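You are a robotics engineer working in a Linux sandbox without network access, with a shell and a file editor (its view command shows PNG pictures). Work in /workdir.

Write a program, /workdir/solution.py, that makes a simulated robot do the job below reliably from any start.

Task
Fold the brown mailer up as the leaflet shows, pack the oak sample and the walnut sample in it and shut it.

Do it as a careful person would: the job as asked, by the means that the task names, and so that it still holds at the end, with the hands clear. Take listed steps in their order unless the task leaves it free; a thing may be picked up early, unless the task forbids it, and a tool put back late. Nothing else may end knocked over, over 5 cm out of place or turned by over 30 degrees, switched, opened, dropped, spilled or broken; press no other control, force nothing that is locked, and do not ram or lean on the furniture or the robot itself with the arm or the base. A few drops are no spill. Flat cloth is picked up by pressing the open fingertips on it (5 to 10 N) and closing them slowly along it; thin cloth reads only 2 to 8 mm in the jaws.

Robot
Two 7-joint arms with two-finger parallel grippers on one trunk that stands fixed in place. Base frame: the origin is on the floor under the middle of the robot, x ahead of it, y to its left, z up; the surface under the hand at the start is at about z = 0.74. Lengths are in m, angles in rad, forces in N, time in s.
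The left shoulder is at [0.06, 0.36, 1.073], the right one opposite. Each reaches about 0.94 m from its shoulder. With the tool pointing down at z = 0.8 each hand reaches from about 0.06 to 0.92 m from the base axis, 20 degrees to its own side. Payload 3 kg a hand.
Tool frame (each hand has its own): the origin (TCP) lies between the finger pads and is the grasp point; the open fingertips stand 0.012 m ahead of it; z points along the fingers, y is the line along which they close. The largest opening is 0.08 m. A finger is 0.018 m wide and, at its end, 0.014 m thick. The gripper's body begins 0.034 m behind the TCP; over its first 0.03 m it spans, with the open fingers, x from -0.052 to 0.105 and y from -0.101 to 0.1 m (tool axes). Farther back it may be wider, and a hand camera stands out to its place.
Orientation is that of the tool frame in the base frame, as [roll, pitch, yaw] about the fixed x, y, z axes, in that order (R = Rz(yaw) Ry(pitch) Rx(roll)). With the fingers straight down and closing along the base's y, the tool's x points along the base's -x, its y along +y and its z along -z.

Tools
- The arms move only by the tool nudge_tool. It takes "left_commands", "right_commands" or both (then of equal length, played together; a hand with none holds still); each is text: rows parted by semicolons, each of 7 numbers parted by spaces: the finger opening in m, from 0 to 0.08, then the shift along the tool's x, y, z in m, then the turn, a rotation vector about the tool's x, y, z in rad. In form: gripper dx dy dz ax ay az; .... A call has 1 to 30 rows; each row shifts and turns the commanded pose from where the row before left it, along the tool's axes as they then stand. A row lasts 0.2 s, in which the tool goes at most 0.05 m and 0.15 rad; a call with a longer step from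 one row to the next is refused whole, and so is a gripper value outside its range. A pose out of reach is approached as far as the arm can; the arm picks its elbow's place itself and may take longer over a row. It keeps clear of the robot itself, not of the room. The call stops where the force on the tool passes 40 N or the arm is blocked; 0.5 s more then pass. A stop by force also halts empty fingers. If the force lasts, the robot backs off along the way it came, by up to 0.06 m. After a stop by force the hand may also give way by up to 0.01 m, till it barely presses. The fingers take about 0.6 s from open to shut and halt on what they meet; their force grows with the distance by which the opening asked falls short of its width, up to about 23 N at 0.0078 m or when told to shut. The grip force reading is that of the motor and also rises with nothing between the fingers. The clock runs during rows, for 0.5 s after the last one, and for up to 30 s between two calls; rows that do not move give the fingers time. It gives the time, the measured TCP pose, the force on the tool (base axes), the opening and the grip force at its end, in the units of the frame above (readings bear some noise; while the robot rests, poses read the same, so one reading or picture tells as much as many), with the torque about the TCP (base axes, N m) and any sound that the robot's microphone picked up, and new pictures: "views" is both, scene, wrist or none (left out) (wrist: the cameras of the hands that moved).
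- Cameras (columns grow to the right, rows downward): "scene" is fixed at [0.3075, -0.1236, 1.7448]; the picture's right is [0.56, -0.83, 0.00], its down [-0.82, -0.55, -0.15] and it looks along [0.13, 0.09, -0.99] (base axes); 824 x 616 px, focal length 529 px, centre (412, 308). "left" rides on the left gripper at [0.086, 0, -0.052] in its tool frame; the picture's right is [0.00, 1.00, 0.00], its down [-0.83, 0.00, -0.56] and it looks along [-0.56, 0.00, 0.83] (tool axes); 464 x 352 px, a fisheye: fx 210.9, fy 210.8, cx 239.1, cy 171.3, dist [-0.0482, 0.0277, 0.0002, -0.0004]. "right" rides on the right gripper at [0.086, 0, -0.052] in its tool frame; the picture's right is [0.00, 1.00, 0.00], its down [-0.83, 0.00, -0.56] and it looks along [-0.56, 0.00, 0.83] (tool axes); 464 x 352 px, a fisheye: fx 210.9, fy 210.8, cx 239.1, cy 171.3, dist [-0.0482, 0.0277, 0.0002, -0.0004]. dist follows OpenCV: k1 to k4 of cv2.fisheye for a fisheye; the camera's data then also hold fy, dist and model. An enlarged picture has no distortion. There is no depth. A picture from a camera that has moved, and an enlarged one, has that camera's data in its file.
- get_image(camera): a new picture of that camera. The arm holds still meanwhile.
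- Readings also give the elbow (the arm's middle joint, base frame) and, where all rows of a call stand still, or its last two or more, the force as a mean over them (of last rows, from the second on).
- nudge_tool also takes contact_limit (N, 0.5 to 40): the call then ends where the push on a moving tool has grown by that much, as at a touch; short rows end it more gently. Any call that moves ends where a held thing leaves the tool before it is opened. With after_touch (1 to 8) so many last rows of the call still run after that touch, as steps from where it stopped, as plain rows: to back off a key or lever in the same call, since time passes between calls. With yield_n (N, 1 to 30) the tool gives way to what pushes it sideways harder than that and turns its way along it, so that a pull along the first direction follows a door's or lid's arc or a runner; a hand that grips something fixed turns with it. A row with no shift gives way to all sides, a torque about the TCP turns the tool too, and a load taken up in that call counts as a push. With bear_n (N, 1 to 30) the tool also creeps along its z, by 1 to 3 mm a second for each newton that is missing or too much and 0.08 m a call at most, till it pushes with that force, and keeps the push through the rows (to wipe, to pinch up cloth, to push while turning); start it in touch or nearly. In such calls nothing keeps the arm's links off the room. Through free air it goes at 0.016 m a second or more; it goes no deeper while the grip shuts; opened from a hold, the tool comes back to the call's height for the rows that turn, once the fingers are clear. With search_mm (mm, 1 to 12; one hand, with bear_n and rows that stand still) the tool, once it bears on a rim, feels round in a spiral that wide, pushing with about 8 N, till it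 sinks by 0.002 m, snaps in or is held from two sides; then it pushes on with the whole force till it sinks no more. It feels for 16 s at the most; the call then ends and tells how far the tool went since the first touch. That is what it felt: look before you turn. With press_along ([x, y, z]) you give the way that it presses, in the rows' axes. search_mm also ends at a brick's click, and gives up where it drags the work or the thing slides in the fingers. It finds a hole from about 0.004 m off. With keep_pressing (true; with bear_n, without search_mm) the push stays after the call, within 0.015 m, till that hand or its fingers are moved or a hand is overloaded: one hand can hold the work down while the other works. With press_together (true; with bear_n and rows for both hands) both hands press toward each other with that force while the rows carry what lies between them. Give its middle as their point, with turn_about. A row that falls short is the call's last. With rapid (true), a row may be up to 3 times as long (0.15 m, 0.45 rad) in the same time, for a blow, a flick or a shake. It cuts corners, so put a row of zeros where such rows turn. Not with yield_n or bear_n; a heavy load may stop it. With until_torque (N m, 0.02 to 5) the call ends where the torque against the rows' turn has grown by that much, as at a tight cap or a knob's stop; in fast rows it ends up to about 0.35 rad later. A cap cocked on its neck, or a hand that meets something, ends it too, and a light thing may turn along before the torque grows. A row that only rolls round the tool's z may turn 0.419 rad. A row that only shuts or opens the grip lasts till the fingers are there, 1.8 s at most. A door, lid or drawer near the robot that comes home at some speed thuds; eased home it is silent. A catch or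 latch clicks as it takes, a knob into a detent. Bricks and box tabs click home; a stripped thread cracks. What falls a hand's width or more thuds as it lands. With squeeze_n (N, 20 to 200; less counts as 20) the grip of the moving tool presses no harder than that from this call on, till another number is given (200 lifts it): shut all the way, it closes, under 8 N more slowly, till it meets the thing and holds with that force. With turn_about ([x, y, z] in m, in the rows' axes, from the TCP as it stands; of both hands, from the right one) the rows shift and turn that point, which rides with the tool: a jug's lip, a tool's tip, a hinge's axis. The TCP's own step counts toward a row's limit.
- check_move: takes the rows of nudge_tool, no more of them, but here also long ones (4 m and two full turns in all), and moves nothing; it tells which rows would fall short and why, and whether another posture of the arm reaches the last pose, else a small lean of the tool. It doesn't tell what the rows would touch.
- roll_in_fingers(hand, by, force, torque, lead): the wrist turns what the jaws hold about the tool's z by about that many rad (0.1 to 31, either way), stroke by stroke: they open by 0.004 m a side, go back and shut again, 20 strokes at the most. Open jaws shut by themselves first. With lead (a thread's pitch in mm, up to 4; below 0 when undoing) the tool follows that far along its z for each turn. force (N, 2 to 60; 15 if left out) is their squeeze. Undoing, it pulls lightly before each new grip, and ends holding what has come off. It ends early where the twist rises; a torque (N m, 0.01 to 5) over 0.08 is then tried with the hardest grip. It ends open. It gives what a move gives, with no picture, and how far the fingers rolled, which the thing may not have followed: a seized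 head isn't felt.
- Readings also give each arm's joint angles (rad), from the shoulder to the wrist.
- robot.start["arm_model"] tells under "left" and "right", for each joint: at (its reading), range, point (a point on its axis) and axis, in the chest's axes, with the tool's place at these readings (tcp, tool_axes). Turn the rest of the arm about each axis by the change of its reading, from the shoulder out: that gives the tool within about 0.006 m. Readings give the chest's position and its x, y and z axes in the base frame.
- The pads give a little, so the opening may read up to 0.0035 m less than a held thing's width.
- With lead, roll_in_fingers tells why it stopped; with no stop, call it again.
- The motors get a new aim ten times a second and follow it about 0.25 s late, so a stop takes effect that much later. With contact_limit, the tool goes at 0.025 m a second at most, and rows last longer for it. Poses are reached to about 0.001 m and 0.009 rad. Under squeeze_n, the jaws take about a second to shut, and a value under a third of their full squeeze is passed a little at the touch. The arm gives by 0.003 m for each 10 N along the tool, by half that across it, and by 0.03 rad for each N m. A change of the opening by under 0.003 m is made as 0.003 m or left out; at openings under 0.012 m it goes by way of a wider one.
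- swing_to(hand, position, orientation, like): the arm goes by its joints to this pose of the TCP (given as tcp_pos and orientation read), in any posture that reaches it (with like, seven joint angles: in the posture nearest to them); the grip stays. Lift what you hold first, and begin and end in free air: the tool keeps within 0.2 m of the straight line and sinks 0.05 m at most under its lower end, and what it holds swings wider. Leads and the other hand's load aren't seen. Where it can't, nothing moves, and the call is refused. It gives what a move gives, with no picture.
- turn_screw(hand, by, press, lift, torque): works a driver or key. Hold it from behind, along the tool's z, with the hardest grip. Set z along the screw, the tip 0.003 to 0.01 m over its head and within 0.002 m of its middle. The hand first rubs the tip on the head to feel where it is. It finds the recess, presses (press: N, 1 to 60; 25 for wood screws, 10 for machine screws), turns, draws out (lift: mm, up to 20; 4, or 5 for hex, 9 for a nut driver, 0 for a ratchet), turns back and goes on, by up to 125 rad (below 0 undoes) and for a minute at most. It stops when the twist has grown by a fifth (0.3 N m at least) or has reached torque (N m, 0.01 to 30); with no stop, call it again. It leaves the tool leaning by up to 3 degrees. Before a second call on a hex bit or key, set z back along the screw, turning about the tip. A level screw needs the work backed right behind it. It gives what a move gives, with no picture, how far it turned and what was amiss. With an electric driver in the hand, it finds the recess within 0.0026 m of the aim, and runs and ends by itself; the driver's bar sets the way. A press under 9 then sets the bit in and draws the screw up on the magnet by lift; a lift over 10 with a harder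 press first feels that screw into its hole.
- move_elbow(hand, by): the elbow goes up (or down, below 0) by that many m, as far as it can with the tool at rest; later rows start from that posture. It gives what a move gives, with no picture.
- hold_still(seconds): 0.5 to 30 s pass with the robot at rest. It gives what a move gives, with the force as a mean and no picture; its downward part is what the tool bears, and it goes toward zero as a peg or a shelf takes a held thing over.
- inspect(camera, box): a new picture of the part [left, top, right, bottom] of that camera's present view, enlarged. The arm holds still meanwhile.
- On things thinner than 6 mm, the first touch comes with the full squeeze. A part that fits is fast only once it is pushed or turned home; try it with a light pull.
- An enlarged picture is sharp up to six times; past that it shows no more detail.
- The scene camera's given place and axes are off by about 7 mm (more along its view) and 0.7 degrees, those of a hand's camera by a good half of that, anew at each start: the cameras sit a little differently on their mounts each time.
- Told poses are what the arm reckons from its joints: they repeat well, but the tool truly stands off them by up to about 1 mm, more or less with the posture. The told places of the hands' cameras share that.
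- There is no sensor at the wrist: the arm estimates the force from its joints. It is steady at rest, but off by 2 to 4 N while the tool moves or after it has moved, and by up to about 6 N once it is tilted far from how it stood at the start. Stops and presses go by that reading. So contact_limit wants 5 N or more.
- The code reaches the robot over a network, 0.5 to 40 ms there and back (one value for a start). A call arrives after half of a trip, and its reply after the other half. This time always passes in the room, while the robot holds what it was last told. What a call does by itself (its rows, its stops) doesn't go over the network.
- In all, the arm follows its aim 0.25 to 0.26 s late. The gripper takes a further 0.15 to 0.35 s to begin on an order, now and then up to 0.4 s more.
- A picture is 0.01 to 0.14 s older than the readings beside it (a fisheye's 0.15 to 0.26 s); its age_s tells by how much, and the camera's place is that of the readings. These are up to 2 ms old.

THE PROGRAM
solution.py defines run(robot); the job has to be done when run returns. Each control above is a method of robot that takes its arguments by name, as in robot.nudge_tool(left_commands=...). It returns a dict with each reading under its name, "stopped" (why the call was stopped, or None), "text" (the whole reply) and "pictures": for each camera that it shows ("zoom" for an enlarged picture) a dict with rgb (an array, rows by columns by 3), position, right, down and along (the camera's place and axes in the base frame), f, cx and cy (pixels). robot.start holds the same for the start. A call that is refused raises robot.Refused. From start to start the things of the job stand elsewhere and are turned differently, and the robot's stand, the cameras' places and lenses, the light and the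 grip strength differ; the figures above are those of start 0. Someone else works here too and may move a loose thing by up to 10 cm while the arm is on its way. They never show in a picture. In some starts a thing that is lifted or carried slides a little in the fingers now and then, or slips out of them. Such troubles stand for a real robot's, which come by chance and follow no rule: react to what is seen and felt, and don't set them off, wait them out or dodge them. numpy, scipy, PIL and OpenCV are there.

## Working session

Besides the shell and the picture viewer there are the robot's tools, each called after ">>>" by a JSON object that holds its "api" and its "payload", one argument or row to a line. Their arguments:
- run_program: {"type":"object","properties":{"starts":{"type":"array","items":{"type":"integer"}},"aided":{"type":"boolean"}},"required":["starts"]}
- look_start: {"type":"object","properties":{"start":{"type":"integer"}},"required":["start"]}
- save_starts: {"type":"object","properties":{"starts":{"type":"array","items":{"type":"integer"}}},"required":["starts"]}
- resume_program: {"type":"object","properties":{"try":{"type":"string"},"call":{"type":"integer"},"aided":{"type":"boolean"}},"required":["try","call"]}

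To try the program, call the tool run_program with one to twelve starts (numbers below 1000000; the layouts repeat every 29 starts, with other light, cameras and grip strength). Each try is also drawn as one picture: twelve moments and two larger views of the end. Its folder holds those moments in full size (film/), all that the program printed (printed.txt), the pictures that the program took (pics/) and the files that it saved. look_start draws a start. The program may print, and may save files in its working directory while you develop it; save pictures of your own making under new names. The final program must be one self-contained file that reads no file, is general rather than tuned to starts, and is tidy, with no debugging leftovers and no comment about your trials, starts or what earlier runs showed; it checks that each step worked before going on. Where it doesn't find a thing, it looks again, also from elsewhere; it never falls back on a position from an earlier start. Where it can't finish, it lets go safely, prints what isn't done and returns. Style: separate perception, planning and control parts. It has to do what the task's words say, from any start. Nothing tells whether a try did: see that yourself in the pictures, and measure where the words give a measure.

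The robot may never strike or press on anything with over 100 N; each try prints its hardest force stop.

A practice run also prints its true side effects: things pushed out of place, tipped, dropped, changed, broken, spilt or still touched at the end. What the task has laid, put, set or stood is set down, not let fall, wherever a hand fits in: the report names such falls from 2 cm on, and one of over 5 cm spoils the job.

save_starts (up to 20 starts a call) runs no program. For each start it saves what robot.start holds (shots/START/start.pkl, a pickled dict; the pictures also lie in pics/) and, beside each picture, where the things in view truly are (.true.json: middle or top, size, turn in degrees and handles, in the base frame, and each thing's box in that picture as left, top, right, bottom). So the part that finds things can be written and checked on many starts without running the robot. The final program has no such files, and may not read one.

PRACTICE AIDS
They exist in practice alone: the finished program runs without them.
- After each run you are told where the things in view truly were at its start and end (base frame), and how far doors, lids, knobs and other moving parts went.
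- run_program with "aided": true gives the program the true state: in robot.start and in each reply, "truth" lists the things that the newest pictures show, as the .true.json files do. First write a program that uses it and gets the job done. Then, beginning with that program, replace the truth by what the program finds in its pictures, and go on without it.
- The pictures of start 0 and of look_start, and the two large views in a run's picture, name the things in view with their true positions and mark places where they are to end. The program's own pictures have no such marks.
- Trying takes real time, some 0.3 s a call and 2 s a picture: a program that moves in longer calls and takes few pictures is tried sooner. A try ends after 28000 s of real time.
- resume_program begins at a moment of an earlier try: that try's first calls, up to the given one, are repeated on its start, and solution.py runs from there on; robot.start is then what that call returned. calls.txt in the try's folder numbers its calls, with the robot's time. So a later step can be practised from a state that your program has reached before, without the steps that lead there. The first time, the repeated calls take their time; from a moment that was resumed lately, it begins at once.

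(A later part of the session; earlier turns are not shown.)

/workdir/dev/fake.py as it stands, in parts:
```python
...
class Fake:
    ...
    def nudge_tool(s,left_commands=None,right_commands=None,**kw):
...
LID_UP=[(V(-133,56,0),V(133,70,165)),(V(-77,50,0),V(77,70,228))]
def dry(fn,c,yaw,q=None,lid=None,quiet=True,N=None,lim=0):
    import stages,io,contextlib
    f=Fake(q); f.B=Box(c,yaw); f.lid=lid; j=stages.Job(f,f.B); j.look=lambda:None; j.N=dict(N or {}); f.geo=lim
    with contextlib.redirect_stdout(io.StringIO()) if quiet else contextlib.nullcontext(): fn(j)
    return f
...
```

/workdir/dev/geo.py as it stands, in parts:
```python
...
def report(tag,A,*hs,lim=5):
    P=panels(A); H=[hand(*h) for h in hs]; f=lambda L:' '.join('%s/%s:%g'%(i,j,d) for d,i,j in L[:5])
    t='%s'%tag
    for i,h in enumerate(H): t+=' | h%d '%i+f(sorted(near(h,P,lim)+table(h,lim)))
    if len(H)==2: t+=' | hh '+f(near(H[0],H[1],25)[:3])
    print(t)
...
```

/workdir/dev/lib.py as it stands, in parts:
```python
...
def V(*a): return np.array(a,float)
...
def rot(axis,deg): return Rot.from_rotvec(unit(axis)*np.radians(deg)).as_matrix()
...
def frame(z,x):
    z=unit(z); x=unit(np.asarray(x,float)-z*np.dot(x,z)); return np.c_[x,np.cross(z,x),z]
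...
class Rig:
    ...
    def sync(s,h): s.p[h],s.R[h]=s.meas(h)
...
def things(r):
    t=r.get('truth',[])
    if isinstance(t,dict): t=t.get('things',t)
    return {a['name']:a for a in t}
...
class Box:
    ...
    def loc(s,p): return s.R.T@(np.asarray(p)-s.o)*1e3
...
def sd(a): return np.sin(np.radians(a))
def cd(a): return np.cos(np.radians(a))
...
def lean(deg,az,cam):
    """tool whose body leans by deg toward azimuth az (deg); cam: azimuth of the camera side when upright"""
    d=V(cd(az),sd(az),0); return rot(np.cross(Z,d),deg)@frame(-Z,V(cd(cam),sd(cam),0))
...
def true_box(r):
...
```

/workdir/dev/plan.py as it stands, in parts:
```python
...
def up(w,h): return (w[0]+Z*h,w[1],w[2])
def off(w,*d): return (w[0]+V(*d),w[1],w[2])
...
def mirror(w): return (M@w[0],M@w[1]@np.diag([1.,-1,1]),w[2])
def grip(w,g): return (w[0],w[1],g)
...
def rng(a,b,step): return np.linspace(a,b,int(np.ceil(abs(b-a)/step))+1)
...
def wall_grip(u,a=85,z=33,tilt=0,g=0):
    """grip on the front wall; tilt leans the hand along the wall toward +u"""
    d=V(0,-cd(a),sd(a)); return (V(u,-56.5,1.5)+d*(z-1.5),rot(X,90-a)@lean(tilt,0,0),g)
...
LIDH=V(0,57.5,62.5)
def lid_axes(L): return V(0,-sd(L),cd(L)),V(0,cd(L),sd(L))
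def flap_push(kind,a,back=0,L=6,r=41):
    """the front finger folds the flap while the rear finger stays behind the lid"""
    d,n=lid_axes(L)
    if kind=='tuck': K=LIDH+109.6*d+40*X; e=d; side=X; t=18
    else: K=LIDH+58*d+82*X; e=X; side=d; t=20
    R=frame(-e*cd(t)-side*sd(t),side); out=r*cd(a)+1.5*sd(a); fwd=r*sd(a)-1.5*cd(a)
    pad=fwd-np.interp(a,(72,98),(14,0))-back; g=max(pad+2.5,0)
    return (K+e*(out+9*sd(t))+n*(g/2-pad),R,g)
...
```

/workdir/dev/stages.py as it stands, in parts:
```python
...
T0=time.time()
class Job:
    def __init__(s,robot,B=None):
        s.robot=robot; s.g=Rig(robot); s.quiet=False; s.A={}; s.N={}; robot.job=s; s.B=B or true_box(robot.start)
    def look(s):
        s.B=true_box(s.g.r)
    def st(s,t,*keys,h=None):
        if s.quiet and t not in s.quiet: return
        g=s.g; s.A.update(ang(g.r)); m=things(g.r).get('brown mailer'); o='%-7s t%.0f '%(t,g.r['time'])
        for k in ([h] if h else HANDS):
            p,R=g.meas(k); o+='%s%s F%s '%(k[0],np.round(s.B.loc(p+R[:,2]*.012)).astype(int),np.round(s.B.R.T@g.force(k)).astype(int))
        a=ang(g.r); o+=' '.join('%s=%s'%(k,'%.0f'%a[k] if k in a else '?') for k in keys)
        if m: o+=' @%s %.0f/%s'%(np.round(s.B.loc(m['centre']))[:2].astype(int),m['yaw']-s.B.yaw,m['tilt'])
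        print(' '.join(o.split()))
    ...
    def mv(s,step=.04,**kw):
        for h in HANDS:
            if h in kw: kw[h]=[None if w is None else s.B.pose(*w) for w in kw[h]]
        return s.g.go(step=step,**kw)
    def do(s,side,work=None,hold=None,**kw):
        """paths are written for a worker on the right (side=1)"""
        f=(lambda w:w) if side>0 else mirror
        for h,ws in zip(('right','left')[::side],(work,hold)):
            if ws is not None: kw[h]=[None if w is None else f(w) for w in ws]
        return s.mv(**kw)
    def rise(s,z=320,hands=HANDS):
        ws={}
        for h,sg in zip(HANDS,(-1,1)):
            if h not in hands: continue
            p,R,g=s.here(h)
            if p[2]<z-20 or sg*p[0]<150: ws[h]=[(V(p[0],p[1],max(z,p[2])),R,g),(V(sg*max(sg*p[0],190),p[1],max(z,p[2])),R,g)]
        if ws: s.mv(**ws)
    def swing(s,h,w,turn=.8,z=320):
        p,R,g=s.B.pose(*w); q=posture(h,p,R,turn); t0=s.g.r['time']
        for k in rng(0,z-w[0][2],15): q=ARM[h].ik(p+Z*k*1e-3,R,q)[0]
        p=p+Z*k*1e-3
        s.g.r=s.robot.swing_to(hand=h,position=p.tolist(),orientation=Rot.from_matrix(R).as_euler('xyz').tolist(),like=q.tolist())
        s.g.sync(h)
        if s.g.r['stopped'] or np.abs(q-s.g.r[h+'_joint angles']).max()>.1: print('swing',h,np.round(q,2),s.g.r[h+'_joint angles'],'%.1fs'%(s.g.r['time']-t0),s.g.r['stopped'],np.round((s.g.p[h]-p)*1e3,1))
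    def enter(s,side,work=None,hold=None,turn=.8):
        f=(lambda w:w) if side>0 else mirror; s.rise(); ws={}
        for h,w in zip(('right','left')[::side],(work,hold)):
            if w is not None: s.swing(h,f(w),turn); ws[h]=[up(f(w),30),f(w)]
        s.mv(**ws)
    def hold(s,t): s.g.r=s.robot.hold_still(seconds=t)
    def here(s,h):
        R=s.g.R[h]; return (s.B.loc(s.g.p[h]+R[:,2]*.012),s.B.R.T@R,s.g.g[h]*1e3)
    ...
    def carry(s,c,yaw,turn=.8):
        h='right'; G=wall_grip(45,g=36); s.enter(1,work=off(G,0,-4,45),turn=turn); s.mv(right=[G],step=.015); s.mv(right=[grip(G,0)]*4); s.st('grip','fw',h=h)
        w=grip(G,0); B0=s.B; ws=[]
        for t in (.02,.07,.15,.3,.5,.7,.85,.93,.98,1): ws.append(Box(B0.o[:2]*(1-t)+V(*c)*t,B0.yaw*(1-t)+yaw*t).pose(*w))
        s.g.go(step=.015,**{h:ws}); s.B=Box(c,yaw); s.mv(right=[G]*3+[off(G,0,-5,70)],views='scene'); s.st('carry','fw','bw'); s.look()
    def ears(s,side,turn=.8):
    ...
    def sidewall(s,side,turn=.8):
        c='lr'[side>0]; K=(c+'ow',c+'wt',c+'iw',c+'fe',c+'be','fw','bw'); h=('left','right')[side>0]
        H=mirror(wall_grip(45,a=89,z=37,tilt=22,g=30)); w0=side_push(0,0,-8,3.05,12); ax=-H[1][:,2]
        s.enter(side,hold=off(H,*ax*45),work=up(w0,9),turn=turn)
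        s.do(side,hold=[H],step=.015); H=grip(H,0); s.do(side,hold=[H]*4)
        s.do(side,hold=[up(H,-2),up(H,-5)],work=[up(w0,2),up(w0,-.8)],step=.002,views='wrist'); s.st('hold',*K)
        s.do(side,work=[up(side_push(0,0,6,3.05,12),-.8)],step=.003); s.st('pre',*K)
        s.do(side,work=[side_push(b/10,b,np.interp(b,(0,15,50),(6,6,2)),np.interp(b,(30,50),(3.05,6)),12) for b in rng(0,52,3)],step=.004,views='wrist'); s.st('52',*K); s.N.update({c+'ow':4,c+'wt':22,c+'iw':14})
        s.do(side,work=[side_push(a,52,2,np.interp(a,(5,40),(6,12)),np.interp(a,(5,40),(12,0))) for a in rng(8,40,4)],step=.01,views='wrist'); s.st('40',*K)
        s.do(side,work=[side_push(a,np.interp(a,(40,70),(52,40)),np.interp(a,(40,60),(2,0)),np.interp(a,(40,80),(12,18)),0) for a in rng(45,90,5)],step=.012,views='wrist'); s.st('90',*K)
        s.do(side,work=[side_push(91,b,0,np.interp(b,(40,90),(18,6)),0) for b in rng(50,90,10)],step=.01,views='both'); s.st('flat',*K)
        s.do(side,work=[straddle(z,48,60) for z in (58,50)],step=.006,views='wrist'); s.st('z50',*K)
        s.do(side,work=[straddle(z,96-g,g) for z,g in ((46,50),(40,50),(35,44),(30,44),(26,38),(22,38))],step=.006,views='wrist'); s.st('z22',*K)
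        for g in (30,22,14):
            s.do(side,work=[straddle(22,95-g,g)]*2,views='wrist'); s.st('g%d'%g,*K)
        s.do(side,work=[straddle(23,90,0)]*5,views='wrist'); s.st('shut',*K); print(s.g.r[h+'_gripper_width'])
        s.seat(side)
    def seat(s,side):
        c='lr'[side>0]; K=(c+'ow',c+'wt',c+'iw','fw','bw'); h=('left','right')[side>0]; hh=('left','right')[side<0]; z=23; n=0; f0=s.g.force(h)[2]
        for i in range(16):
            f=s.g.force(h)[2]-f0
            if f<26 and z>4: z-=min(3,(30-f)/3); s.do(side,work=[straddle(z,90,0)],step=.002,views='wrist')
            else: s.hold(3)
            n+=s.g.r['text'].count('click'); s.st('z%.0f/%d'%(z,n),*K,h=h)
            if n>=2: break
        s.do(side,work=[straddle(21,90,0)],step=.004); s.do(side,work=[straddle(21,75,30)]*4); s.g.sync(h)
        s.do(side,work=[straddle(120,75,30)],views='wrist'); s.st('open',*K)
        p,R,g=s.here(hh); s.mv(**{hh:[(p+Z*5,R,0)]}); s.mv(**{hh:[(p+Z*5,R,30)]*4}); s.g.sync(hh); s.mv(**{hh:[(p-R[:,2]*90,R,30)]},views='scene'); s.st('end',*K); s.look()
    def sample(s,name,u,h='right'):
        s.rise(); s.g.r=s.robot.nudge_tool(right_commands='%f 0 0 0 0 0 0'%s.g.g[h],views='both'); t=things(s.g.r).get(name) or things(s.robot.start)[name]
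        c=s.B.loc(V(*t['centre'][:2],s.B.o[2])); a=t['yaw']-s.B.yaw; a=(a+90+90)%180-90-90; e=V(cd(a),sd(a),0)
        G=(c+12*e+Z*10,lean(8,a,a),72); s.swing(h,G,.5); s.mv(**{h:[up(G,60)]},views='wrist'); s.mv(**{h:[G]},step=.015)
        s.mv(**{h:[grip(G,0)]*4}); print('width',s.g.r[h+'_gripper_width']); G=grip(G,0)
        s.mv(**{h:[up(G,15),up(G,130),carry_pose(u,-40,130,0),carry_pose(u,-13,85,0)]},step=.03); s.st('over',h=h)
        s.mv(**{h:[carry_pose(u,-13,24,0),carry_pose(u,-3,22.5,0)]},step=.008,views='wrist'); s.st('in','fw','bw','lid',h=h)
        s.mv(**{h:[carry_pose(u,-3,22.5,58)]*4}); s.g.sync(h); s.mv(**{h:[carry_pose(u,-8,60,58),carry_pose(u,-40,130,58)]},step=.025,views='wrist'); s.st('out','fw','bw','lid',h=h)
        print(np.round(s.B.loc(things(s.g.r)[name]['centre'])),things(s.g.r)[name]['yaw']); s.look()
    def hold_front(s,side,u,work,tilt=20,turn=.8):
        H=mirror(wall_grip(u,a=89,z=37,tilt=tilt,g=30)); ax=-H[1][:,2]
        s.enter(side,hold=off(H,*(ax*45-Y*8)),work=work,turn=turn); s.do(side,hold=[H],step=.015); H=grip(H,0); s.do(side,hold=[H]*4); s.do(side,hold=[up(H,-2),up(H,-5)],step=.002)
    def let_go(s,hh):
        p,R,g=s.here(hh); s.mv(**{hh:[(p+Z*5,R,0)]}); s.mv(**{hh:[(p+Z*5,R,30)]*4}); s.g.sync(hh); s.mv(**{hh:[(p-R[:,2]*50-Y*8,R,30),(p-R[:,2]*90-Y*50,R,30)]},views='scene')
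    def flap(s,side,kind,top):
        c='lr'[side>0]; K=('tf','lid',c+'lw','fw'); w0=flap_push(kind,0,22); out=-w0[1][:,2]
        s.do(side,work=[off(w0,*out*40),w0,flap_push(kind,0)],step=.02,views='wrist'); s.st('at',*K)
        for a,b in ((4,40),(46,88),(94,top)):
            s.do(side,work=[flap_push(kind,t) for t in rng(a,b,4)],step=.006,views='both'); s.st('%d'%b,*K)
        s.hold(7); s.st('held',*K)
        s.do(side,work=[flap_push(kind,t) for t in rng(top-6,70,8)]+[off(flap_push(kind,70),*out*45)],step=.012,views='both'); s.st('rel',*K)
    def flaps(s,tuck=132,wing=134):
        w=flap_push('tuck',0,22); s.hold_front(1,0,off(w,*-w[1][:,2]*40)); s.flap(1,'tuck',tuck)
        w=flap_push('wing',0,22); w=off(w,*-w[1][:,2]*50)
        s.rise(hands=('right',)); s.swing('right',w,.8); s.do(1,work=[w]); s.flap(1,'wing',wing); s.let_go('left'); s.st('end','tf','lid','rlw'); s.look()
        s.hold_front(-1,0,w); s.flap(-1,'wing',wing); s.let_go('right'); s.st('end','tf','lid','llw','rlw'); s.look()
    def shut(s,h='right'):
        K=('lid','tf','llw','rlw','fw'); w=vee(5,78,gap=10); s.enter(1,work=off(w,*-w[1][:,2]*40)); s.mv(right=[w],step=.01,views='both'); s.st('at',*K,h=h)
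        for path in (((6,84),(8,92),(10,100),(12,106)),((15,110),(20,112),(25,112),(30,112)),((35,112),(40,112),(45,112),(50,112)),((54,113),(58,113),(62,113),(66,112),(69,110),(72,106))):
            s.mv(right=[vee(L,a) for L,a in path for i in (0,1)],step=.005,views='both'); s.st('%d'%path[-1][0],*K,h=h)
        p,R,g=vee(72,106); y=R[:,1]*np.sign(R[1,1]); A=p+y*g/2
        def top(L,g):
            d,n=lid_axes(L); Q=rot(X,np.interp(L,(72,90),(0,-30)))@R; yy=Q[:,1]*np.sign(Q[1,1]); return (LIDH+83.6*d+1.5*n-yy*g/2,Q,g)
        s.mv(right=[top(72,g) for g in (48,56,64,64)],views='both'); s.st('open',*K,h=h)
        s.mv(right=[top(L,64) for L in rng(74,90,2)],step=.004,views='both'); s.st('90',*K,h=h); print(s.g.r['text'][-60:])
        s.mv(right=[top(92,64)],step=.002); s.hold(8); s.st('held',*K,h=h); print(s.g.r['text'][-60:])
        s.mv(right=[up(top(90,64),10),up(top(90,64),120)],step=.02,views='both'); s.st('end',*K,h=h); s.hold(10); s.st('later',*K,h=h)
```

```bash
cd /workdir; cat runs/061_start0/printed.txt | cut -c1-200; tail -5 runs/061_start0/calls.txt | cut -c1-200
```

```text
press 21 21
rel t18 l[-24 17 8] F[-1 6 16] r[ 42 -138 3] F[ 1 -2 3] fw=10 @[1 3] 2/0
top t28 l[-24 18 8] F[-1 7 16] r[ 41 -30 26] F[ 3 -4 9] fw=139 @[1 3] 2/0
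held t36 l[-24 18 8] F[-1 6 16] r[ 41 -29 25] F[ 3 -4 8] fw=140 rfe=-11 @[1 3] 2/0
rel t39 l[-24 18 8] F[-1 6 17] r[ 42 -93 50] F[2 0 0] fw=82 rfe=-1 @[1 3] 2/0
press 13 20
rel t64 l[-25 300 19] F[-2 0 0] r[ 59 171 5] F[ 4 -9 21] tf=16 lid=0 @[2 0] 1/0
press 27 27
0.0025
108 t94 l[ 1 -30 192] F[2 3 4] r[175 0 6] F[ 3 -5 27] bw=106 lid=16 tf=-16 row=-0 fw=82 @[ 0 -1] 0/0
rel t97 l[ 0 119 242] F[-1 3 -1] r[175 0 6] F[ 2 -5 27] bw=46 lid=9 tf=3 row=-0 fw=82 @[ 0 -1] 0/0
top t112 l[ 0 3 46] F[-1 -5 20] r[175 0 6] F[ 2 -4 28] bw=140 lid=17 tf=2 row=0 fw=82 lbe=-7 @[ 0 -1] 0/0
held t121 l[ 0 4 43] F[ 1 -1 11] r[175 0 6] F[ 3 -4 27] bw=143 lid=14 tf=2 row=0 fw=82 lbe=-14 @[ 0 -1] 0/0
rel t125 l[-14 63 251] F[-1 2 0] r[175 0 6] F[ 3 -5 28] bw=85 lid=10 tf=2 row=0 fw=82 lbe=-1 @[ 0 -1] 0/0
end t126 l[-14 64 250] F[-1 2 1] r[174 0 30] F[ 1 -1 -1] bw=85 lid=10 tf=2 row=0 fw=82 @[ 1 -1] 0/0
carry t143 l[-145 -53 250] F[ 1 2 -1] r[ 46 -64 103] F[ 1 -4 1] fw=83 bw=76 @[-31 1] 0/0
press 22 28
end t191 l[-172 1 117] F[-2 2 -1] r[218 -30 126] F[ 2 -2 -1] rfe=92 rbe=86 fw=? bw=? lid=? @[-1 6] 1/0
press 20 27
end t239 l[-220 -28 126] F[0 1 1] r[173 -1 116] F[ 1 -2 -1] lfe=92 lbe=? fw=? bw=? lid=? @[-1 9] 1/0
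swing right [-0.01  0.03  0.5   2.24 -0.24  0.99  0.64] [-0.166, 0.031, 0.656, 2.238, -0.243, 0.991, 0.641] 3.5s None [ 0.4 -0.2 -0.2]
hold t257 l[-45 -56 37] F[-3 -1 17] r[270 -4 9] F[ 1 -2 1] row=0 rwt=-0 riw=0 rfe=92 rbe=? fw=89 bw=78 @[1 1] -1/0
pre t258 l[-45 -56 36] F[-3 -1 18] r[261 -2 9] F[11 -2 2] row=0 rwt=-0 riw=0 rfe=92 rbe=? fw=89 bw=78 @[0 1] 0/0
52 t263 l[-46 -56 36] F[-5 -1 17] r[236 -2 62] F[6 0 2] row=0 rwt=39 riw=15 rfe=92 rbe=86 fw=89 bw=78 @[-1 2] 0/0
40 t265 l[-46 -56 36] F[-5 0 17] r[187 -3 92] F[ 3 -1 1] row=24 rwt=59 riw=14 rfe=92 rbe=86 fw=89 bw=78 @[-1 1] 0/0
90 t268 l[-46 -56 36] F[-5 0 17] r[110 -3 100] F[ 3 -1 2] row=67 rwt=64 riw=10 rfe=92 rbe=86 fw=89 bw=78 @[-1 2] 0/0
flat t269 l[-46 -56 36] F[-4 0 16] r[79 -3 68] F[ 2 -3 3] row=83 rwt=77 riw=18 rfe=92 rbe=92 fw=89 bw=78 @[-1 2] 0/0
z50 t271 l[-46 -56 36] F[-5 0 18] r[78 -3 52] F[ 0 -2 5] row=87 rwt=57 riw=56 rfe=92 rbe=96 fw=89 bw=78 @[-1 2] 0/0
z22 t273 l[-46 -56 36] F[-5 1 16] r[77 -3 22] F[ 0 -1 2] row=89 rwt=66 riw=83 rfe=92 rbe=90 fw=89 bw=80 @[-1 2] 0/0
g30 t274 l[-46 -56 36] F[-4 1 16] r[80 -3 22] F[-1 -2 1] row=89 rwt=64 riw=90 rfe=92 rbe=89 fw=89 bw=80 @[-1 2] -1/0
g22 t276 l[-45 -56 36] F[-3 0 16] r[84 -3 22] F[-1 -1 1] row=89 rwt=63 riw=100 rfe=91 rbe=89 fw=89 bw=80 @[0 2] -1/0
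STOP stopped in row 2 (right hand): the held thing left the tool; the commanded pose is now the measured one
g14 t278 l[-45 -56 36] F[1 2 3] r[88 -2 22] F[-1 -2 2] row=90 rwt=62 riw=110 rfe=90 rbe=90 fw=89 bw=81 @[1 2] -1/0
shut t279 l[-45 -56 36] F[0 1 2] r[90 -2 22] F[ 0 -2 2] row=90 rwt=63 riw=117 rfe=90 rbe=90 fw=89 bw=81 @[1 2] -1/0
0.009
z20/0 t280 r[90 -2 22] F[ 2 -4 7] row=90 rwt=63 riw=116 fw=89 bw=82 @[0 2] -1/0
z17/0 t281 r[90 -2 22] F[ 4 -6 13] row=90 rwt=63 riw=116 fw=89 bw=82 @[0 2] 0/0
z14/0 t282 r[90 -2 22] F[ 7 -8 21] row=90 rwt=63 riw=116 fw=88 bw=82 @[0 2] 0/0
z11/0 t283 r[90 -2 22] F[ 7 -8 26] row=90 rwt=63 riw=116 fw=88 bw=82 @[0 2] 0/0
z9/0 t284 r[89 -1 21] F[ 8 -8 29] row=90 rwt=64 riw=116 fw=88 bw=82 @[0 2] 0/0
z9/0 t287 r[89 -1 20] F[ 7 -7 27] row=90 rwt=66 riw=114 fw=88 bw=82 @[-1 2] 0/0
z7/0 t288 r[89 -1 20] F[ 8 -8 32] row=90 rwt=66 riw=114 fw=88 bw=82 @[-1 2] 0/0
z7/0 t292 r[89 -1 20] F[ 6 -6 28] row=90 rwt=70 riw=110 fw=88 bw=82 @[-1 2] 0/0
z6/0 t292 r[89 0 19] F[ 9 -8 34] row=90 rwt=70 riw=110 fw=88 bw=82 @[-1 2] 0/0
z6/0 t296 r[89 0 19] F[ 7 -5 32] row=90 rwt=75 riw=105 fw=88 bw=83 @[-1 3] 0/0
z6/2 t299 r[88 0 18] F[ 5 -4 28] row=90 rwt=80 riw=101 fw=88 bw=83 @[-1 3] 0/0
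open t304 l[-45 -56 36] F[-1 2 2] r[ 91 -2 119] F[ 2 -2 1] row=90 rwt=78 riw=101 fw=89 bw=? @[0 2] -1/0
end t307 l[-78 -58 120] F[0 2 1] r[ 90 -3 119] F[ 1 -2 1] row=90 rwt=78 riw=101 fw=89 bw=? @[1 3] 0/0
120 302.5 s nudge_tool
121 303.6 s nudge_tool
122 304.4 s nudge_tool
123 306.1 s nudge_tool
124 307.3 s nudge_tool
```

View /workdir/runs/061_start0/film.png

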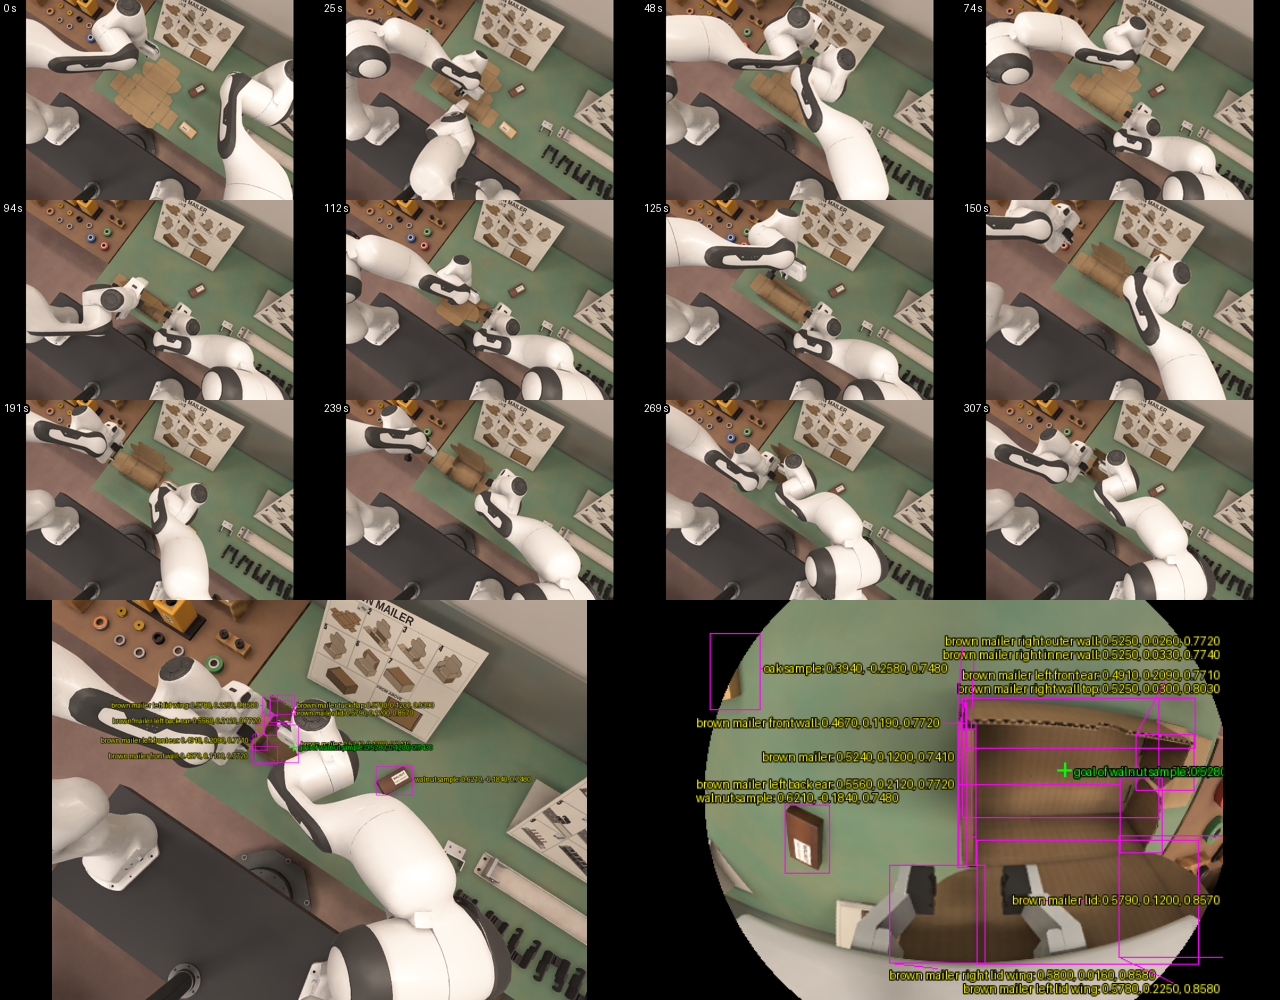

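```bash
cd /workdir; cat >> dev/plan.py <<'E'
def carry_pose(u,v,z,g): return (V(u,v,z),lean(0,-90,-90),g)
E
python - <<'E'
import re
s=open('/workdir/dev/stages.py').read()
a=s.index("    def sample(s"); b=s.index("    def hold_front(")
s=s[:a]+'''    def sample(s,name,u,h='right'):
        s.rise(); s.g.r=s.robot.nudge_tool(right_commands='%f 0 0 0 0 0 0'%s.g.g[h],views='both'); t=things(s.g.r).get(name) or s.T0[name]
        c=s.B.loc(V(*t['centre'][:2],s.B.o[2])); a=t['yaw']-s.B.yaw; a=(a+90+90)%180-90-90; e=V(cd(a),sd(a),0); print(name,c,a,t.get('size'))
        G=(c+24*e+Z*9,lean(0,a,a),72); s.swing(h,G,.5); s.mv(**{h:[up(G,60)]},views='wrist'); s.mv(**{h:[G]},step=.015)
        s.mv(**{h:[grip(G,0)]*4}); print('width',s.g.r[h+'_gripper_width']); G=grip(G,0)
        s.mv(**{h:[up(G,15),up(G,130),carry_pose(u,-45,130,0),carry_pose(u,-25,90,0)]},step=.03); s.st('over',h=h)
        s.mv(**{h:[carry_pose(u,-25,23,0),carry_pose(u,-17,21.5,0)]},step=.008,views='wrist'); s.st('in','fw','bw','lid',h=h)
        s.mv(**{h:[carry_pose(u,-17,21.5,56)]*4}); s.g.sync(h); s.mv(**{h:[carry_pose(u,-20,70,56),carry_pose(u,-50,130,56)]},step=.025,views='wrist'); s.st('out','fw','bw','lid',h=h)
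        print(np.round(s.B.loc(things(s.g.r)[name]['centre'])),things(s.g.r)[name]['yaw']); s.look()
'''+s[b:]
s=s.replace("s.B=B or true_box(robot.start)","s.B=B or true_box(robot.start); s.T0=things(robot.start)")
open('/workdir/dev/stages.py','w').write(s)
E
cat > solution.py <<'E'
import sys; sys.path.insert(0,'/workdir/dev')
from stages import *
def run(robot):
    s=Job(robot); print(s.B.o,s.B.yaw)
    s.sidewall(-1)
    s.sample('oak sample',-30); s.sample('walnut sample',30)
E
```

```text
(no output)
```

>>> {"api": "resume_program", "payload": {
  "try": "061_start0",
  "call": 124,
  "aided": true
}}

```text
start 0: the program ran to its end; ended at 324 s after 5 calls; force stops 4, the hardest at 57 N; side effects: mailer right front ear is still touched; picture: runs/063_start0/film.png
truly, at the start (base frame, m): brown mailer middle [0.397, 0.05, 0.741], turned -93.0 degrees; oak sample middle [0.394, -0.258, 0.748], turned 83.0 degrees; brown mailer inside top [0.401, 0.05, 0.743], turned -93.0 degrees; walnut sample middle [0.621, -0.184, 0.748], turned -27.0 degrees; brown mailer left lid wing middle [0.576, 0.144, 0.741], turned to 0.0 degrees (shut 90.0, open 0.0); brown mailer left back ear middle [0.49, 0.159, 0.741], turned to 0.0 degrees (shut 90.0, open 0.0); brown mailer lid middle [0.569, 0.039, 0.741], turned to -0.0 degrees (shut 90.0, open 0.0); brown mailer back wall middle [0.484, 0.045, 0.741], turned to -0.0 degrees (shut 90.0, open 0.0); brown mailer tuck flap middle [0.651, 0.034, 0.741], turned to -0.0 degrees (shut 90.0, open 0.0); brown mailer left outer wall middle [0.405, 0.174, 0.741], turned to -0.0 degrees (shut 90.0, open 0.0); brown mailer left wall top middle [0.407, 0.207, 0.741], turned to 0.0 degrees (shut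 90.0, open 0.0); brown mailer left inner wall middle [0.409, 0.241, 0.741], turned to 0.0 degrees (shut 90.0, open 0.0); end bracket middle [0.525, -0.438, 0.757], turned 5.0 degrees; brown mailer right lid wing middle [0.564, -0.065, 0.741], turned to 0.0 degrees (shut 90.0, open 0.0); brown mailer right back ear middle [0.476, -0.07, 0.741], turned to 0.0 degrees (shut 90.0, open 0.0); brown mailer left front ear middle [0.319, 0.17, 0.741], turned to -0.0 degrees (shut 90.0, open 0.0)
truly, at the end (base frame, m): brown mailer middle [0.352, 0.034, 0.798], turned -97.0 degrees; oak sample middle [0.394, -0.258, 0.748], turned 83.0 degrees; brown mailer inside top [0.354, 0.034, 0.794], turned -97.0 degrees; walnut sample middle [0.621, -0.184, 0.748], turned -27.0 degrees; brown mailer right outer wall middle [0.338, -0.089, 0.798], turned to -0.1 degrees (shut 90.0, open 0.0); brown mailer left inner wall middle [0.395, 0.213, 0.8], turned to 13.0 degrees (shut 90.0, open 0.0); brown mailer right front ear middle [0.361, -0.083, 0.854], turned to 5.4 degrees (shut 90.0, open 0.0); brown mailer right wall top middle [0.334, -0.123, 0.798], turned to 1.2 degrees (shut 90.0, open 0.0); brown mailer left wall top middle [0.371, 0.19, 0.798], turned to 28.7 degrees (shut 90.0, open 0.0); brown mailer front wall middle [0.376, 0.031, 0.857], turned to 91.3 degrees (shut 90.0, open 0.0); brown mailer right back ear middle [0.374, -0.084, 0.742], turned to 1.1 degrees (shut 90.0, open 0.0); brown mailer right inner wall middle [0.331, -0.156, 0.798], turned to 1.1 degrees (shut 90.0, open 0.0); brown mailer left outer wall middle [0.366, 0.157, 0.798], turned to -0.7 degrees (shut 90.0, open 0.0); brown mailer back wall middle [0.389, 0.03, 0.742], turned to 83.3 degrees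 (shut 90.0, open 0.0); brown mailer left back ear middle [0.401, 0.144, 0.742], turned to 1.4 degrees (shut 90.0, open 0.0); brown mailer left front ear middle [0.388, 0.144, 0.847], turned to 21.8 degrees (shut 90.0, open 0.0)
truly, parts that move: brown mailer left lid wing turns from 90 (shut) to 0 (open) degrees: 0 at the start, 0 to 22 on the way, 21.9 at the end; brown mailer left back ear turns from 90 (shut) to 0 (open) degrees: 0 at the start, -0.8 to 1.4 on the way, 1.4 at the end; brown mailer lid turns from 90 (shut) to 0 (open) degrees: -0 at the start, -0 to 12.8 on the way, 6.9 at the end; brown mailer back wall turns from 90 (shut) to 0 (open) degrees: -0 at the start, -0 to 85.5 on the way, 83.3 at the end; brown mailer tuck flap turns from 90 (shut) to 0 (open) degrees: -0 at the start, -0 to 2.2 on the way, 0 at the end; brown mailer left outer wall turns from 90 (shut) to 0 (open) degrees: -0 at the start, -2.1 to 2.4 on the way, -0.7 at the end; brown mailer left wall top turns from 90 (shut) to 0 (open) degrees: 0 at the start, -0.1 to 36.5 on the way, 28.7 at the end; brown mailer left inner wall turns from 90 (shut) to 0 (open) degrees: 0 at the start, -0.1 to 15.5 on the way, 13 at the end
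[0.3363 0.0285 0.7403] -92.27133658220276
STOP stopped in row 3 (right hand): the force on the tool passed its limit at 40 N (the readings are from after the
at stop    t=323.6 | l z0.7703 err(mm)[0. 0. 0.] a0.000 F[ 0.1 -1.1  2.1] w0.0600 | r z0.8251 err(mm)[0. 0. 0.] a0.000 F[-2.1 -3.2  2.5] w0.0300
bw=83 fw=91 lbe=1 lfe=22 liw=13 low=-1 lwt=29 rbe=1 rfe=6 riw=1 row=-0 rwt=1 @[0.352, 0.034, 0.798] -97.0 tilt 83
```

View /workdir/runs/063_start0/film.png

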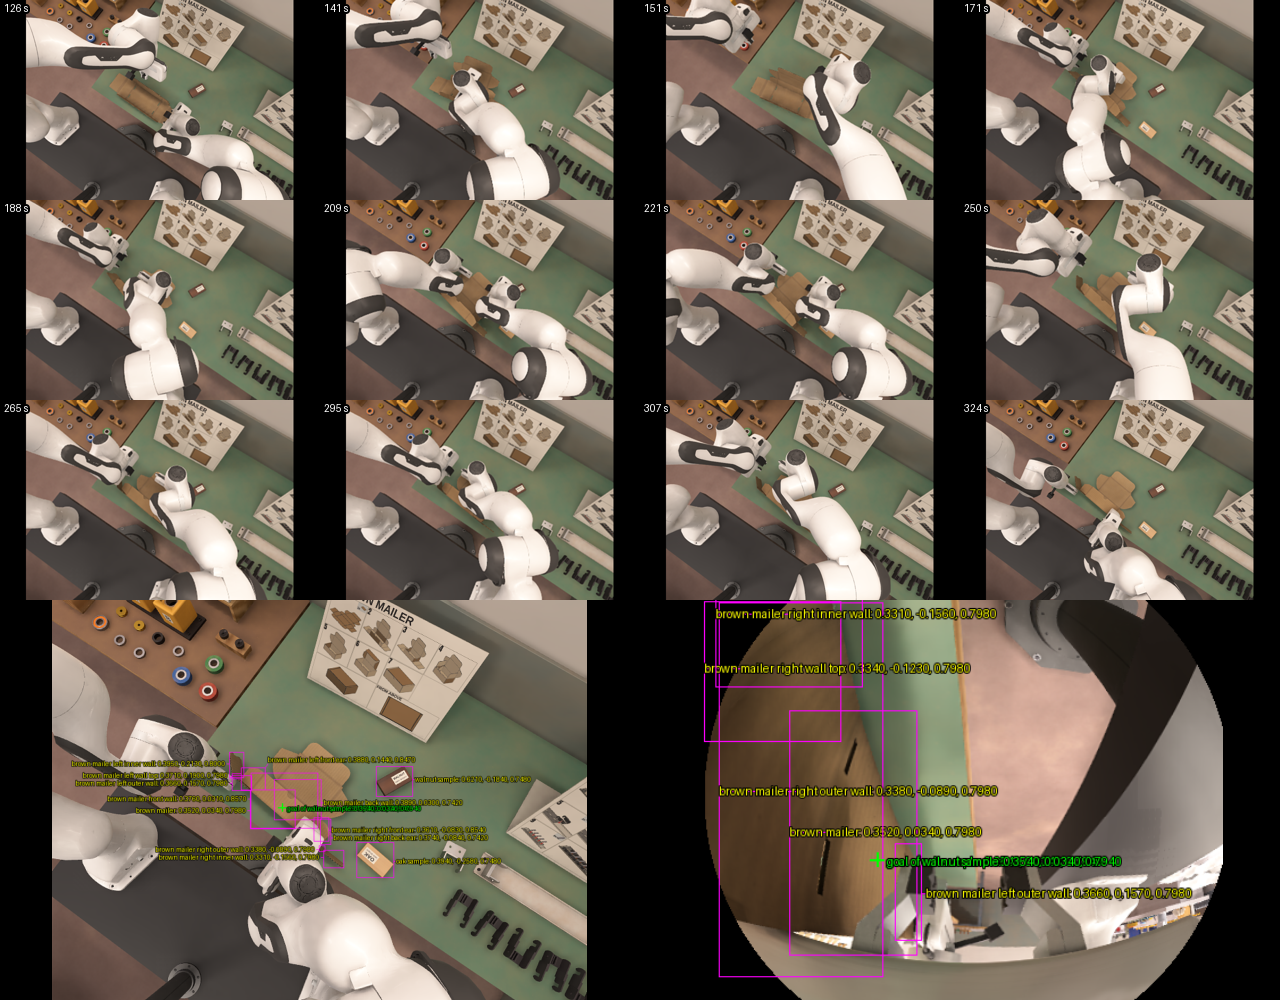

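```bash
cd /workdir; ls runs/063_start0 runs/063_start0/film runs/063_start0/pics | head -60; paste runs/061_start0/calls.txt runs/063_start0/calls.txt | head -60 | cut -c1-160
```

```text
runs/063_start0:
calls.txt
film
film.png
pics
printed.txt
solution.py

runs/063_start0/film:
00_126s.png
01_141s.png
02_151s.png
03_171s.png
04_188s.png
05_209s.png
06_221s.png
07_250s.png
08_265s.png
09_295s.png
10_307s.png
11_324s.png

runs/063_start0/pics:
158_scene.json
158_scene.png
1 1.4 s nudge_tool	1 1.4 s nudge_tool
2 3.3 s swing_to	2 3.3 s swing_to
3 5.1 s swing_to	3 5.1 s swing_to
4 6.8 s nudge_tool	4 6.8 s nudge_tool
5 9.2 s nudge_tool	5 9.2 s nudge_tool
6 10.9 s nudge_tool	6 10.9 s nudge_tool
7 12.2 s nudge_tool	7 12.2 s nudge_tool
8 15.2 s nudge_tool	8 15.2 s nudge_tool
9 18.1 s nudge_tool	9 18.1 s nudge_tool
10 24.6 s nudge_tool	10 24.6 s nudge_tool
11 26.2 s nudge_tool	11 26.2 s nudge_tool
12 28.5 s nudge_tool	12 28.5 s nudge_tool
13 36.0 s hold_still	13 36.0 s hold_still
14 38.8 s nudge_tool	14 38.8 s nudge_tool
15 40.5 s nudge_tool	15 40.5 s nudge_tool
16 43.0 s nudge_tool	16 43.0 s nudge_tool
17 45.4 s swing_to	17 45.4 s swing_to
18 48.0 s swing_to	18 48.0 s swing_to
19 49.7 s nudge_tool	19 49.7 s nudge_tool
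20 50.9 s nudge_tool	20 50.9 s nudge_tool
21 53.2 s nudge_tool	21 53.2 s nudge_tool
22 54.1 s nudge_tool	22 54.1 s nudge_tool
23 55.9 s nudge_tool	23 55.9 s nudge_tool
24 57.2 s nudge_tool	24 57.2 s nudge_tool
25 60.9 s nudge_tool	25 60.9 s nudge_tool
26 63.5 s nudge_tool	26 63.5 s nudge_tool
27 64.8 s nudge_tool	27 64.8 s nudge_tool
28 67.1 s nudge_tool	28 67.1 s nudge_tool
29 68.9 s swing_to	29 68.9 s swing_to
30 72.0 s swing_to	30 72.0 s swing_to
31 74.0 s nudge_tool	31 74.0 s nudge_tool
32 75.2 s nudge_tool	32 75.2 s nudge_tool
33 77.6 s nudge_tool	33 77.6 s nudge_tool
34 79.1 s nudge_tool	34 79.1 s nudge_tool
35 83.0 s nudge_tool	35 83.0 s nudge_tool
36 86.6 s nudge_tool	36 86.6 s nudge_tool
37 88.1 s nudge_tool	37 88.1 s nudge_tool
38 90.7 s nudge_tool	38 90.7 s nudge_tool
39 93.6 s nudge_tool	39 93.6 s nudge_tool
40 95.6 s nudge_tool	40 95.6 s nudge_tool
41 97.3 s nudge_tool	41 97.3 s nudge_tool
42 101.0 s nudge_tool	42 101.0 s nudge_tool
43 107.0 s nudge_tool	43 107.0 s nudge_tool
44 110.3 s nudge_tool	44 110.3 s nudge_tool
45 112.5 s nudge_tool	45 112.5 s nudge_tool
46 121.0 s hold_still	46 121.0 s hold_still
47 124.7 s nudge_tool	47 124.7 s nudge_tool
48 125.5 s nudge_tool	48 126.3 s nudge_tool
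49 128.4 s nudge_tool	49 129.1 s nudge_tool
50 132.6 s swing_to	50 133.3 s swing_to
51 134.2 s nudge_tool	51 134.8 s nudge_tool
52 135.5 s nudge_tool	52 135.9 s nudge_tool
53 137.4 s nudge_tool	53 137.8 s nudge_tool
54 140.7 s nudge_tool	54 141.2 s nudge_tool
55 142.7 s nudge_tool	55 143.1 s nudge_tool
56 144.8 s nudge_tool	56 145.2 s nudge_tool
57 146.7 s swing_to	57 147.2 s swing_to
58 150.4 s swing_to	58 151.0 s swing_to
59 152.3 s nudge_tool	59 152.8 s nudge_tool
60 154.6 s nudge_tool	60 155.1 s nudge_tool
```

```bash
cd /workdir; cat >> dev/plan.py <<'E'
def fork(L,a,lam,g=37,r=30,u=0):
    """the front fingertip rests on the tuck flap; lam leans the hand to the front"""
    d,n=lid_axes(L); e,m=lid_axes(L+a); R=rot(X,lam)@frame(-Z,X); y=rot(X,lam)@Y
    if L+a-lam<90: return (LIDH+109.6*d+u*X+(r+14)*e+1.5*m+y*(g/2+14),R,g)
    return (LIDH+109.6*d+u*X+r*e+1.5*m+y*g/2,R,g)
def lid_press(L,lam,g,r=30,u=0):
    """the rear fingertip's inner edge rests on the lid"""
    d,n=lid_axes(L); R=rot(X,lam)@frame(-Z,X); y=rot(X,lam)@Y
    return (LIDH+(109.6-r)*d+u*X+1.5*n-y*g/2,R,g)
E
python - <<'E'
s=open('/workdir/dev/stages.py').read()
s=s.replace("s.enter(1,work=off(G,0,-4,45),turn=turn); s.mv(right=[G],step=.015)","s.enter(1,work=off(G,0,-45,50),turn=turn); s.mv(right=[off(G,0,-4,42),G],step=.015)")
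s=s.replace("s.mv(right=[G]*3+[off(G,0,-5,70)],views='scene')","s.mv(right=[G]*3); s.g.sync(h); s.mv(right=[off(G,0,-5,42),off(G,0,-50,70)],views='scene')")
s=s.replace("""s.enter(side,hold=off(H,*ax*45),work=up(w0,9),turn=turn)
        s.do(side,hold=[H],step=.015)""","""s.enter(side,hold=off(H,*(ax*50-Y*45)),work=up(w0,9),turn=turn)
        s.do(side,hold=[off(H,*(ax*38-Y*6)),H],step=.015)""")
a=s.index("        p,R,g=s.here(hh); s.mv(**{hh:[(p+Z*5,R,0)]})"); b=s.index("    def sample(s")
s=s[:a]+"        s.let_go(hh); s.st('end',*K); s.look()\n"+s[b:]
a=s.index("    def hold_front(")
s=s[:a]+'''    def hold_front(s,side,u,work,tilt=20,turn=.8):
        H=mirror(wall_grip(u,a=89,z=37,tilt=tilt,g=30)); ax=-H[1][:,2]
        s.enter(side,hold=off(H,*(ax*50-Y*45)),work=work,turn=turn); s.do(side,hold=[off(H,*(ax*38-Y*6)),H],step=.015); H=grip(H,0); s.do(side,hold=[H]*4); s.do(side,hold=[up(H,-2),up(H,-5)],step=.002)
    def let_go(s,hh):
        s.g.sync(hh); p,R,g=s.here(hh); s.mv(**{hh:[(p,R,70)]*4}); s.g.sync(hh); ax=-R[:,2]
        s.mv(**{hh:[(p-Y*26,R,70),(p-Y*26+ax*36,R,70),(p-Y*70+ax*45,R,70)]},step=.02,views='scene')
    def flap(s,side,kind,top):
        c='lr'[side>0]; K=('tf','lid',c+'lw','fw'); w0=flap_push(kind,0,22); out=-w0[1][:,2]
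        s.do(side,work=[off(w0,*out*40),w0,flap_push(kind,0)],step=.02,views='wrist'); s.st('at',*K)
        for a,b in ((4,40),(46,88),(94,top)):
            s.do(side,work=[flap_push(kind,t) for t in rng(a,b,4)],step=.006,views='both'); s.st('%d'%b,*K)
        s.hold(7); s.st('held',*K); e=top*.5
        s.do(side,work=[flap_push(kind,t) for t in rng(top-6,e,8)]+[off(flap_push(kind,e),*out*45)],step=.012,views='both'); s.st('rel',*K)
    def flaps(s,tuck=104,wing=140):
        w=flap_push('wing',0,22); w=off(w,*-w[1][:,2]*50); K=('tf','lid','llw','rlw')
        s.hold_front(1,15,w); s.flap(1,'wing',wing); s.let_go('left'); s.st('end',*K); s.look()
        s.hold_front(-1,15,w); s.flap(-1,'wing',wing)
        w=flap_push('tuck',0,22); w=off(w,*-w[1][:,2]*40); s.rise(hands=('left',)); s.swing('left',mirror(w),.8); s.do(-1,work=[w]); s.flap(-1,'tuck',tuck)
        s.let_go('right'); s.st('end',*K); s.look()
    def shut(s,h='right',L0=6,a0=60):
        K=('lid','tf','llw','rlw','fw'); w=fork(L0,a0,0); s.enter(1,work=up(w,10)); s.st('at',*K,h=h)
        path=lambda P:[fork(*p) for A,B in zip(P,P[1:]) for p in np.linspace(A,B,4)[1:]]
        for P in (((L0,a0,0),(L0+3,70,0),(15,80,0),(21,88,0)),((21,88,0),(28,98,0),(35,111,0)),((35,111,0),(45,111,10),(55,111,20)),((55,111,20),(61,111,26),(67,111,32))):
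            s.mv(right=path(P),step=.005,views='both'); s.st('%d'%P[-1][0],*K,h=h)
        s.mv(right=[lid_press(68,32,g) for g in (42,48,54,60,66,66)],views='both'); s.st('open',*K,h=h)
        s.mv(right=[lid_press(L,32,66) for L in rng(70,90,2)],step=.004,views='both'); s.st('90',*K,h=h); print(s.g.r['text'][-60:])
        s.mv(right=[lid_press(92,32,66)],step=.002); s.hold(8); s.st('held',*K,h=h); print(s.g.r['text'][-60:])
        s.mv(right=[up(lid_press(90,32,66),10),up(lid_press(90,32,66),120)],step=.02,views='both'); s.st('end',*K,h=h); s.hold(10); s.st('later',*K,h=h)
'''
open('/workdir/dev/stages.py','w').write(s)
E
cat > /tmp/p3.py <<'E'
import sys; sys.path.insert(0,'/workdir/dev')
from fake import *
import geo,plan
from plan import *
N=dict(fw=89,bw=89,lfe=90,rfe=90,lbe=90,rbe=90,low=90,row=90,lwt=80,rwt=80,liw=100,riw=100,lid=7)
H=mirror(wall_grip(15,a=89,z=37,tilt=20))
for a in (0,30,60,85,104): geo.report('tuck%d'%a,dict(N,tf=a,llw=80,rlw=80),flap_push('tuck',a),H)
for a in (0,30,60,85,100,140): geo.report('wing%d'%a,dict(N,tf=2,rlw=a,llw=78),flap_push('wing',a),H)
H=grip(H,70); ax=-H[1][:,2]
for w in (off(H,0,-26,0),off(H,*(ax*36-Y*26)),off(H,*(ax*45-Y*70))): geo.report('go',dict(N,tf=60,llw=80,rlw=80),w)
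for L,a,lam in ((6,60,0),(15,80,0),(28,98,0),(35,111,0),(67,111,32)): w=fork(L,a,lam); geo.report('fork%d'%L,dict(N,lid=L+1,tf=a,rlw=89,llw=89),w)
for L,a in ((68,105),(80,98),(90,90)): geo.report('press%d'%L,dict(N,lid=L+1,tf=a,rlw=89,llw=89),lid_press(L,32,66))
for w in (carry_pose(-30,-25,90,50),carry_pose(-30,-17,21.5,56),carry_pose(30,-17,21.5,56)): geo.report('s',N,w)
for c in ((.50,.05),(.52,.1),(.55,.15)):
    f=dry(lambda j:j.flaps(),c,-90,lid=LID_UP); print(c,f.worst)
    f=dry(lambda j:j.shut(),c,-90); print(c,f.worst)
E
python /tmp/p3.py
```

```text
tuck0 | h0 tip+/tf:-0.1 dia+/tf:2.3 | h1 dia+/fw:-1.5 dia-/fw:-1.5 tip+/fw:-1.5 tip-/fw:-1.5 body/lid:4.8 | hh 
tuck30 | h0 tip+/tf:-0 | h1 dia+/fw:-1.5 dia-/fw:-1.5 tip+/fw:-1.5 tip-/fw:-1.5 body/lid:4.8 | hh 
tuck60 | h0 tip+/tf:-0 | h1 dia+/fw:-1.5 dia-/fw:-1.5 tip+/fw:-1.5 tip-/fw:-1.5 body/lid:4.8 | hh 
tuck85 | h0 tip+/tf:-0.6 tip-/tf:3.8 | h1 dia+/fw:-1.5 dia-/fw:-1.5 tip+/fw:-1.5 tip-/fw:-1.5 body/lid:4.8 | hh 
tuck104 | h0 tip+/tf:0 tip-/lid:0.9 tip-/tf:2.1 | h1 dia+/fw:-1.5 dia-/fw:-1.5 tip+/fw:-1.5 tip-/fw:-1.5 body/tf:1.3 | hh 
wing0 | h0 tip-/rlw:-0.1 | h1 dia+/fw:-1.5 dia-/fw:-1.5 tip+/fw:-1.5 tip-/fw:-1.5 body/lid:4.8 | hh 
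wing30 | h0 tip-/rlw:-0.1 | h1 dia+/fw:-1.5 dia-/fw:-1.5 tip+/fw:-1.5 tip-/fw:-1.5 body/lid:4.8 | hh 
wing60 | h0 tip-/rlw:-0 | h1 dia+/fw:-1.5 dia-/fw:-1.5 tip+/fw:-1.5 tip-/fw:-1.5 body/lid:4.8 | hh 
wing85 | h0 tip-/rlw:-0.6 tip+/rlw:3.8 tip+/lid:4.7 | h1 dia+/fw:-1.5 dia-/fw:-1.5 tip+/fw:-1.5 tip-/fw:-1.5 body/lid:4.8 | hh 
wing100 | h0 tip-/rlw:0 tip+/lid:0.9 tip+/rlw:2.7 | h1 dia+/fw:-1.5 dia-/fw:-1.5 tip+/fw:-1.5 tip-/fw:-1.5 body/lid:4.8 | hh 
wing140 | h0 tip-/rlw:0 dia+/lid:0.9 tip+/lid:0.9 | h1 dia+/fw:-1.5 dia-/fw:-1.5 tip+/fw:-1.5 tip-/fw:-1.5 body/lid:4.8 | hh 
go | h0 
go | h0 body/tf:-1.3
go | h0 
fork6 | h0 tip+/tf:-0
fork15 | h0 tip+/tf:0 tip-/lid:4.9
fork28 | h0 tip+/tf:0 tip-/lid:1.2
fork35 | h0 tip+/tf:0.1 tip-/lid:0.2
fork67 | h0 tip+/tf:0.1 tip-/lid:0.2
press68 | h0 tip-/lid:-0
press80 | h0 tip-/lid:-0
press90 | h0 tip-/lid:0
s | h0 
s | h0 l6/tf:-4 body/lwt:2.3 dia+/liw:3.1 root+/liw:3.1 body/liw:3.8
s | h0 l6/tf:-4 body/rwt:2.3 dia-/riw:3.1 root-/riw:3.1 body/riw:3.8
(0.5, 0.05) {'lim': (0.23, 'l4', 16), 'gap': (103, 'l7', 'l6', 35), 'lid': (62, 'll6', 5), 'err': (0, 'r', 39), 'trunk': (999,)}
(0.5, 0.05) {'lim': (0.73, 'r4', 12), 'gap': (93, 'l6', 'l6', 3), 'lid': (999,), 'err': (0, 'r', 12), 'trunk': (999,)}
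(0.52, 0.1) {'lim': (0.2, 'l4', 16), 'gap': (103, 'l7', 'l6', 35), 'lid': (62, 'll6', 5), 'err': (0, 'r', 39), 'trunk': (999,)}
(0.52, 0.1) {'lim': (0.8, 'l4', 1), 'gap': (92, 'l6', 'l6', 3), 'lid': (999,), 'err': (0, 'r', 12), 'trunk': (999,)}
(0.55, 0.15) {'lim': (0.24, 'l4', 16), 'gap': (103, 'l7', 'l6', 35), 'lid': (62, 'll6', 5), 'err': (0, 'r', 39), 'trunk': (999,)}
(0.55, 0.15) {'lim': (0.79, 'l4', 1), 'gap': (96, 'l6', 'l6', 3), 'lid': (999,), 'err': (0, 'r', 12), 'trunk': (999,)}
```

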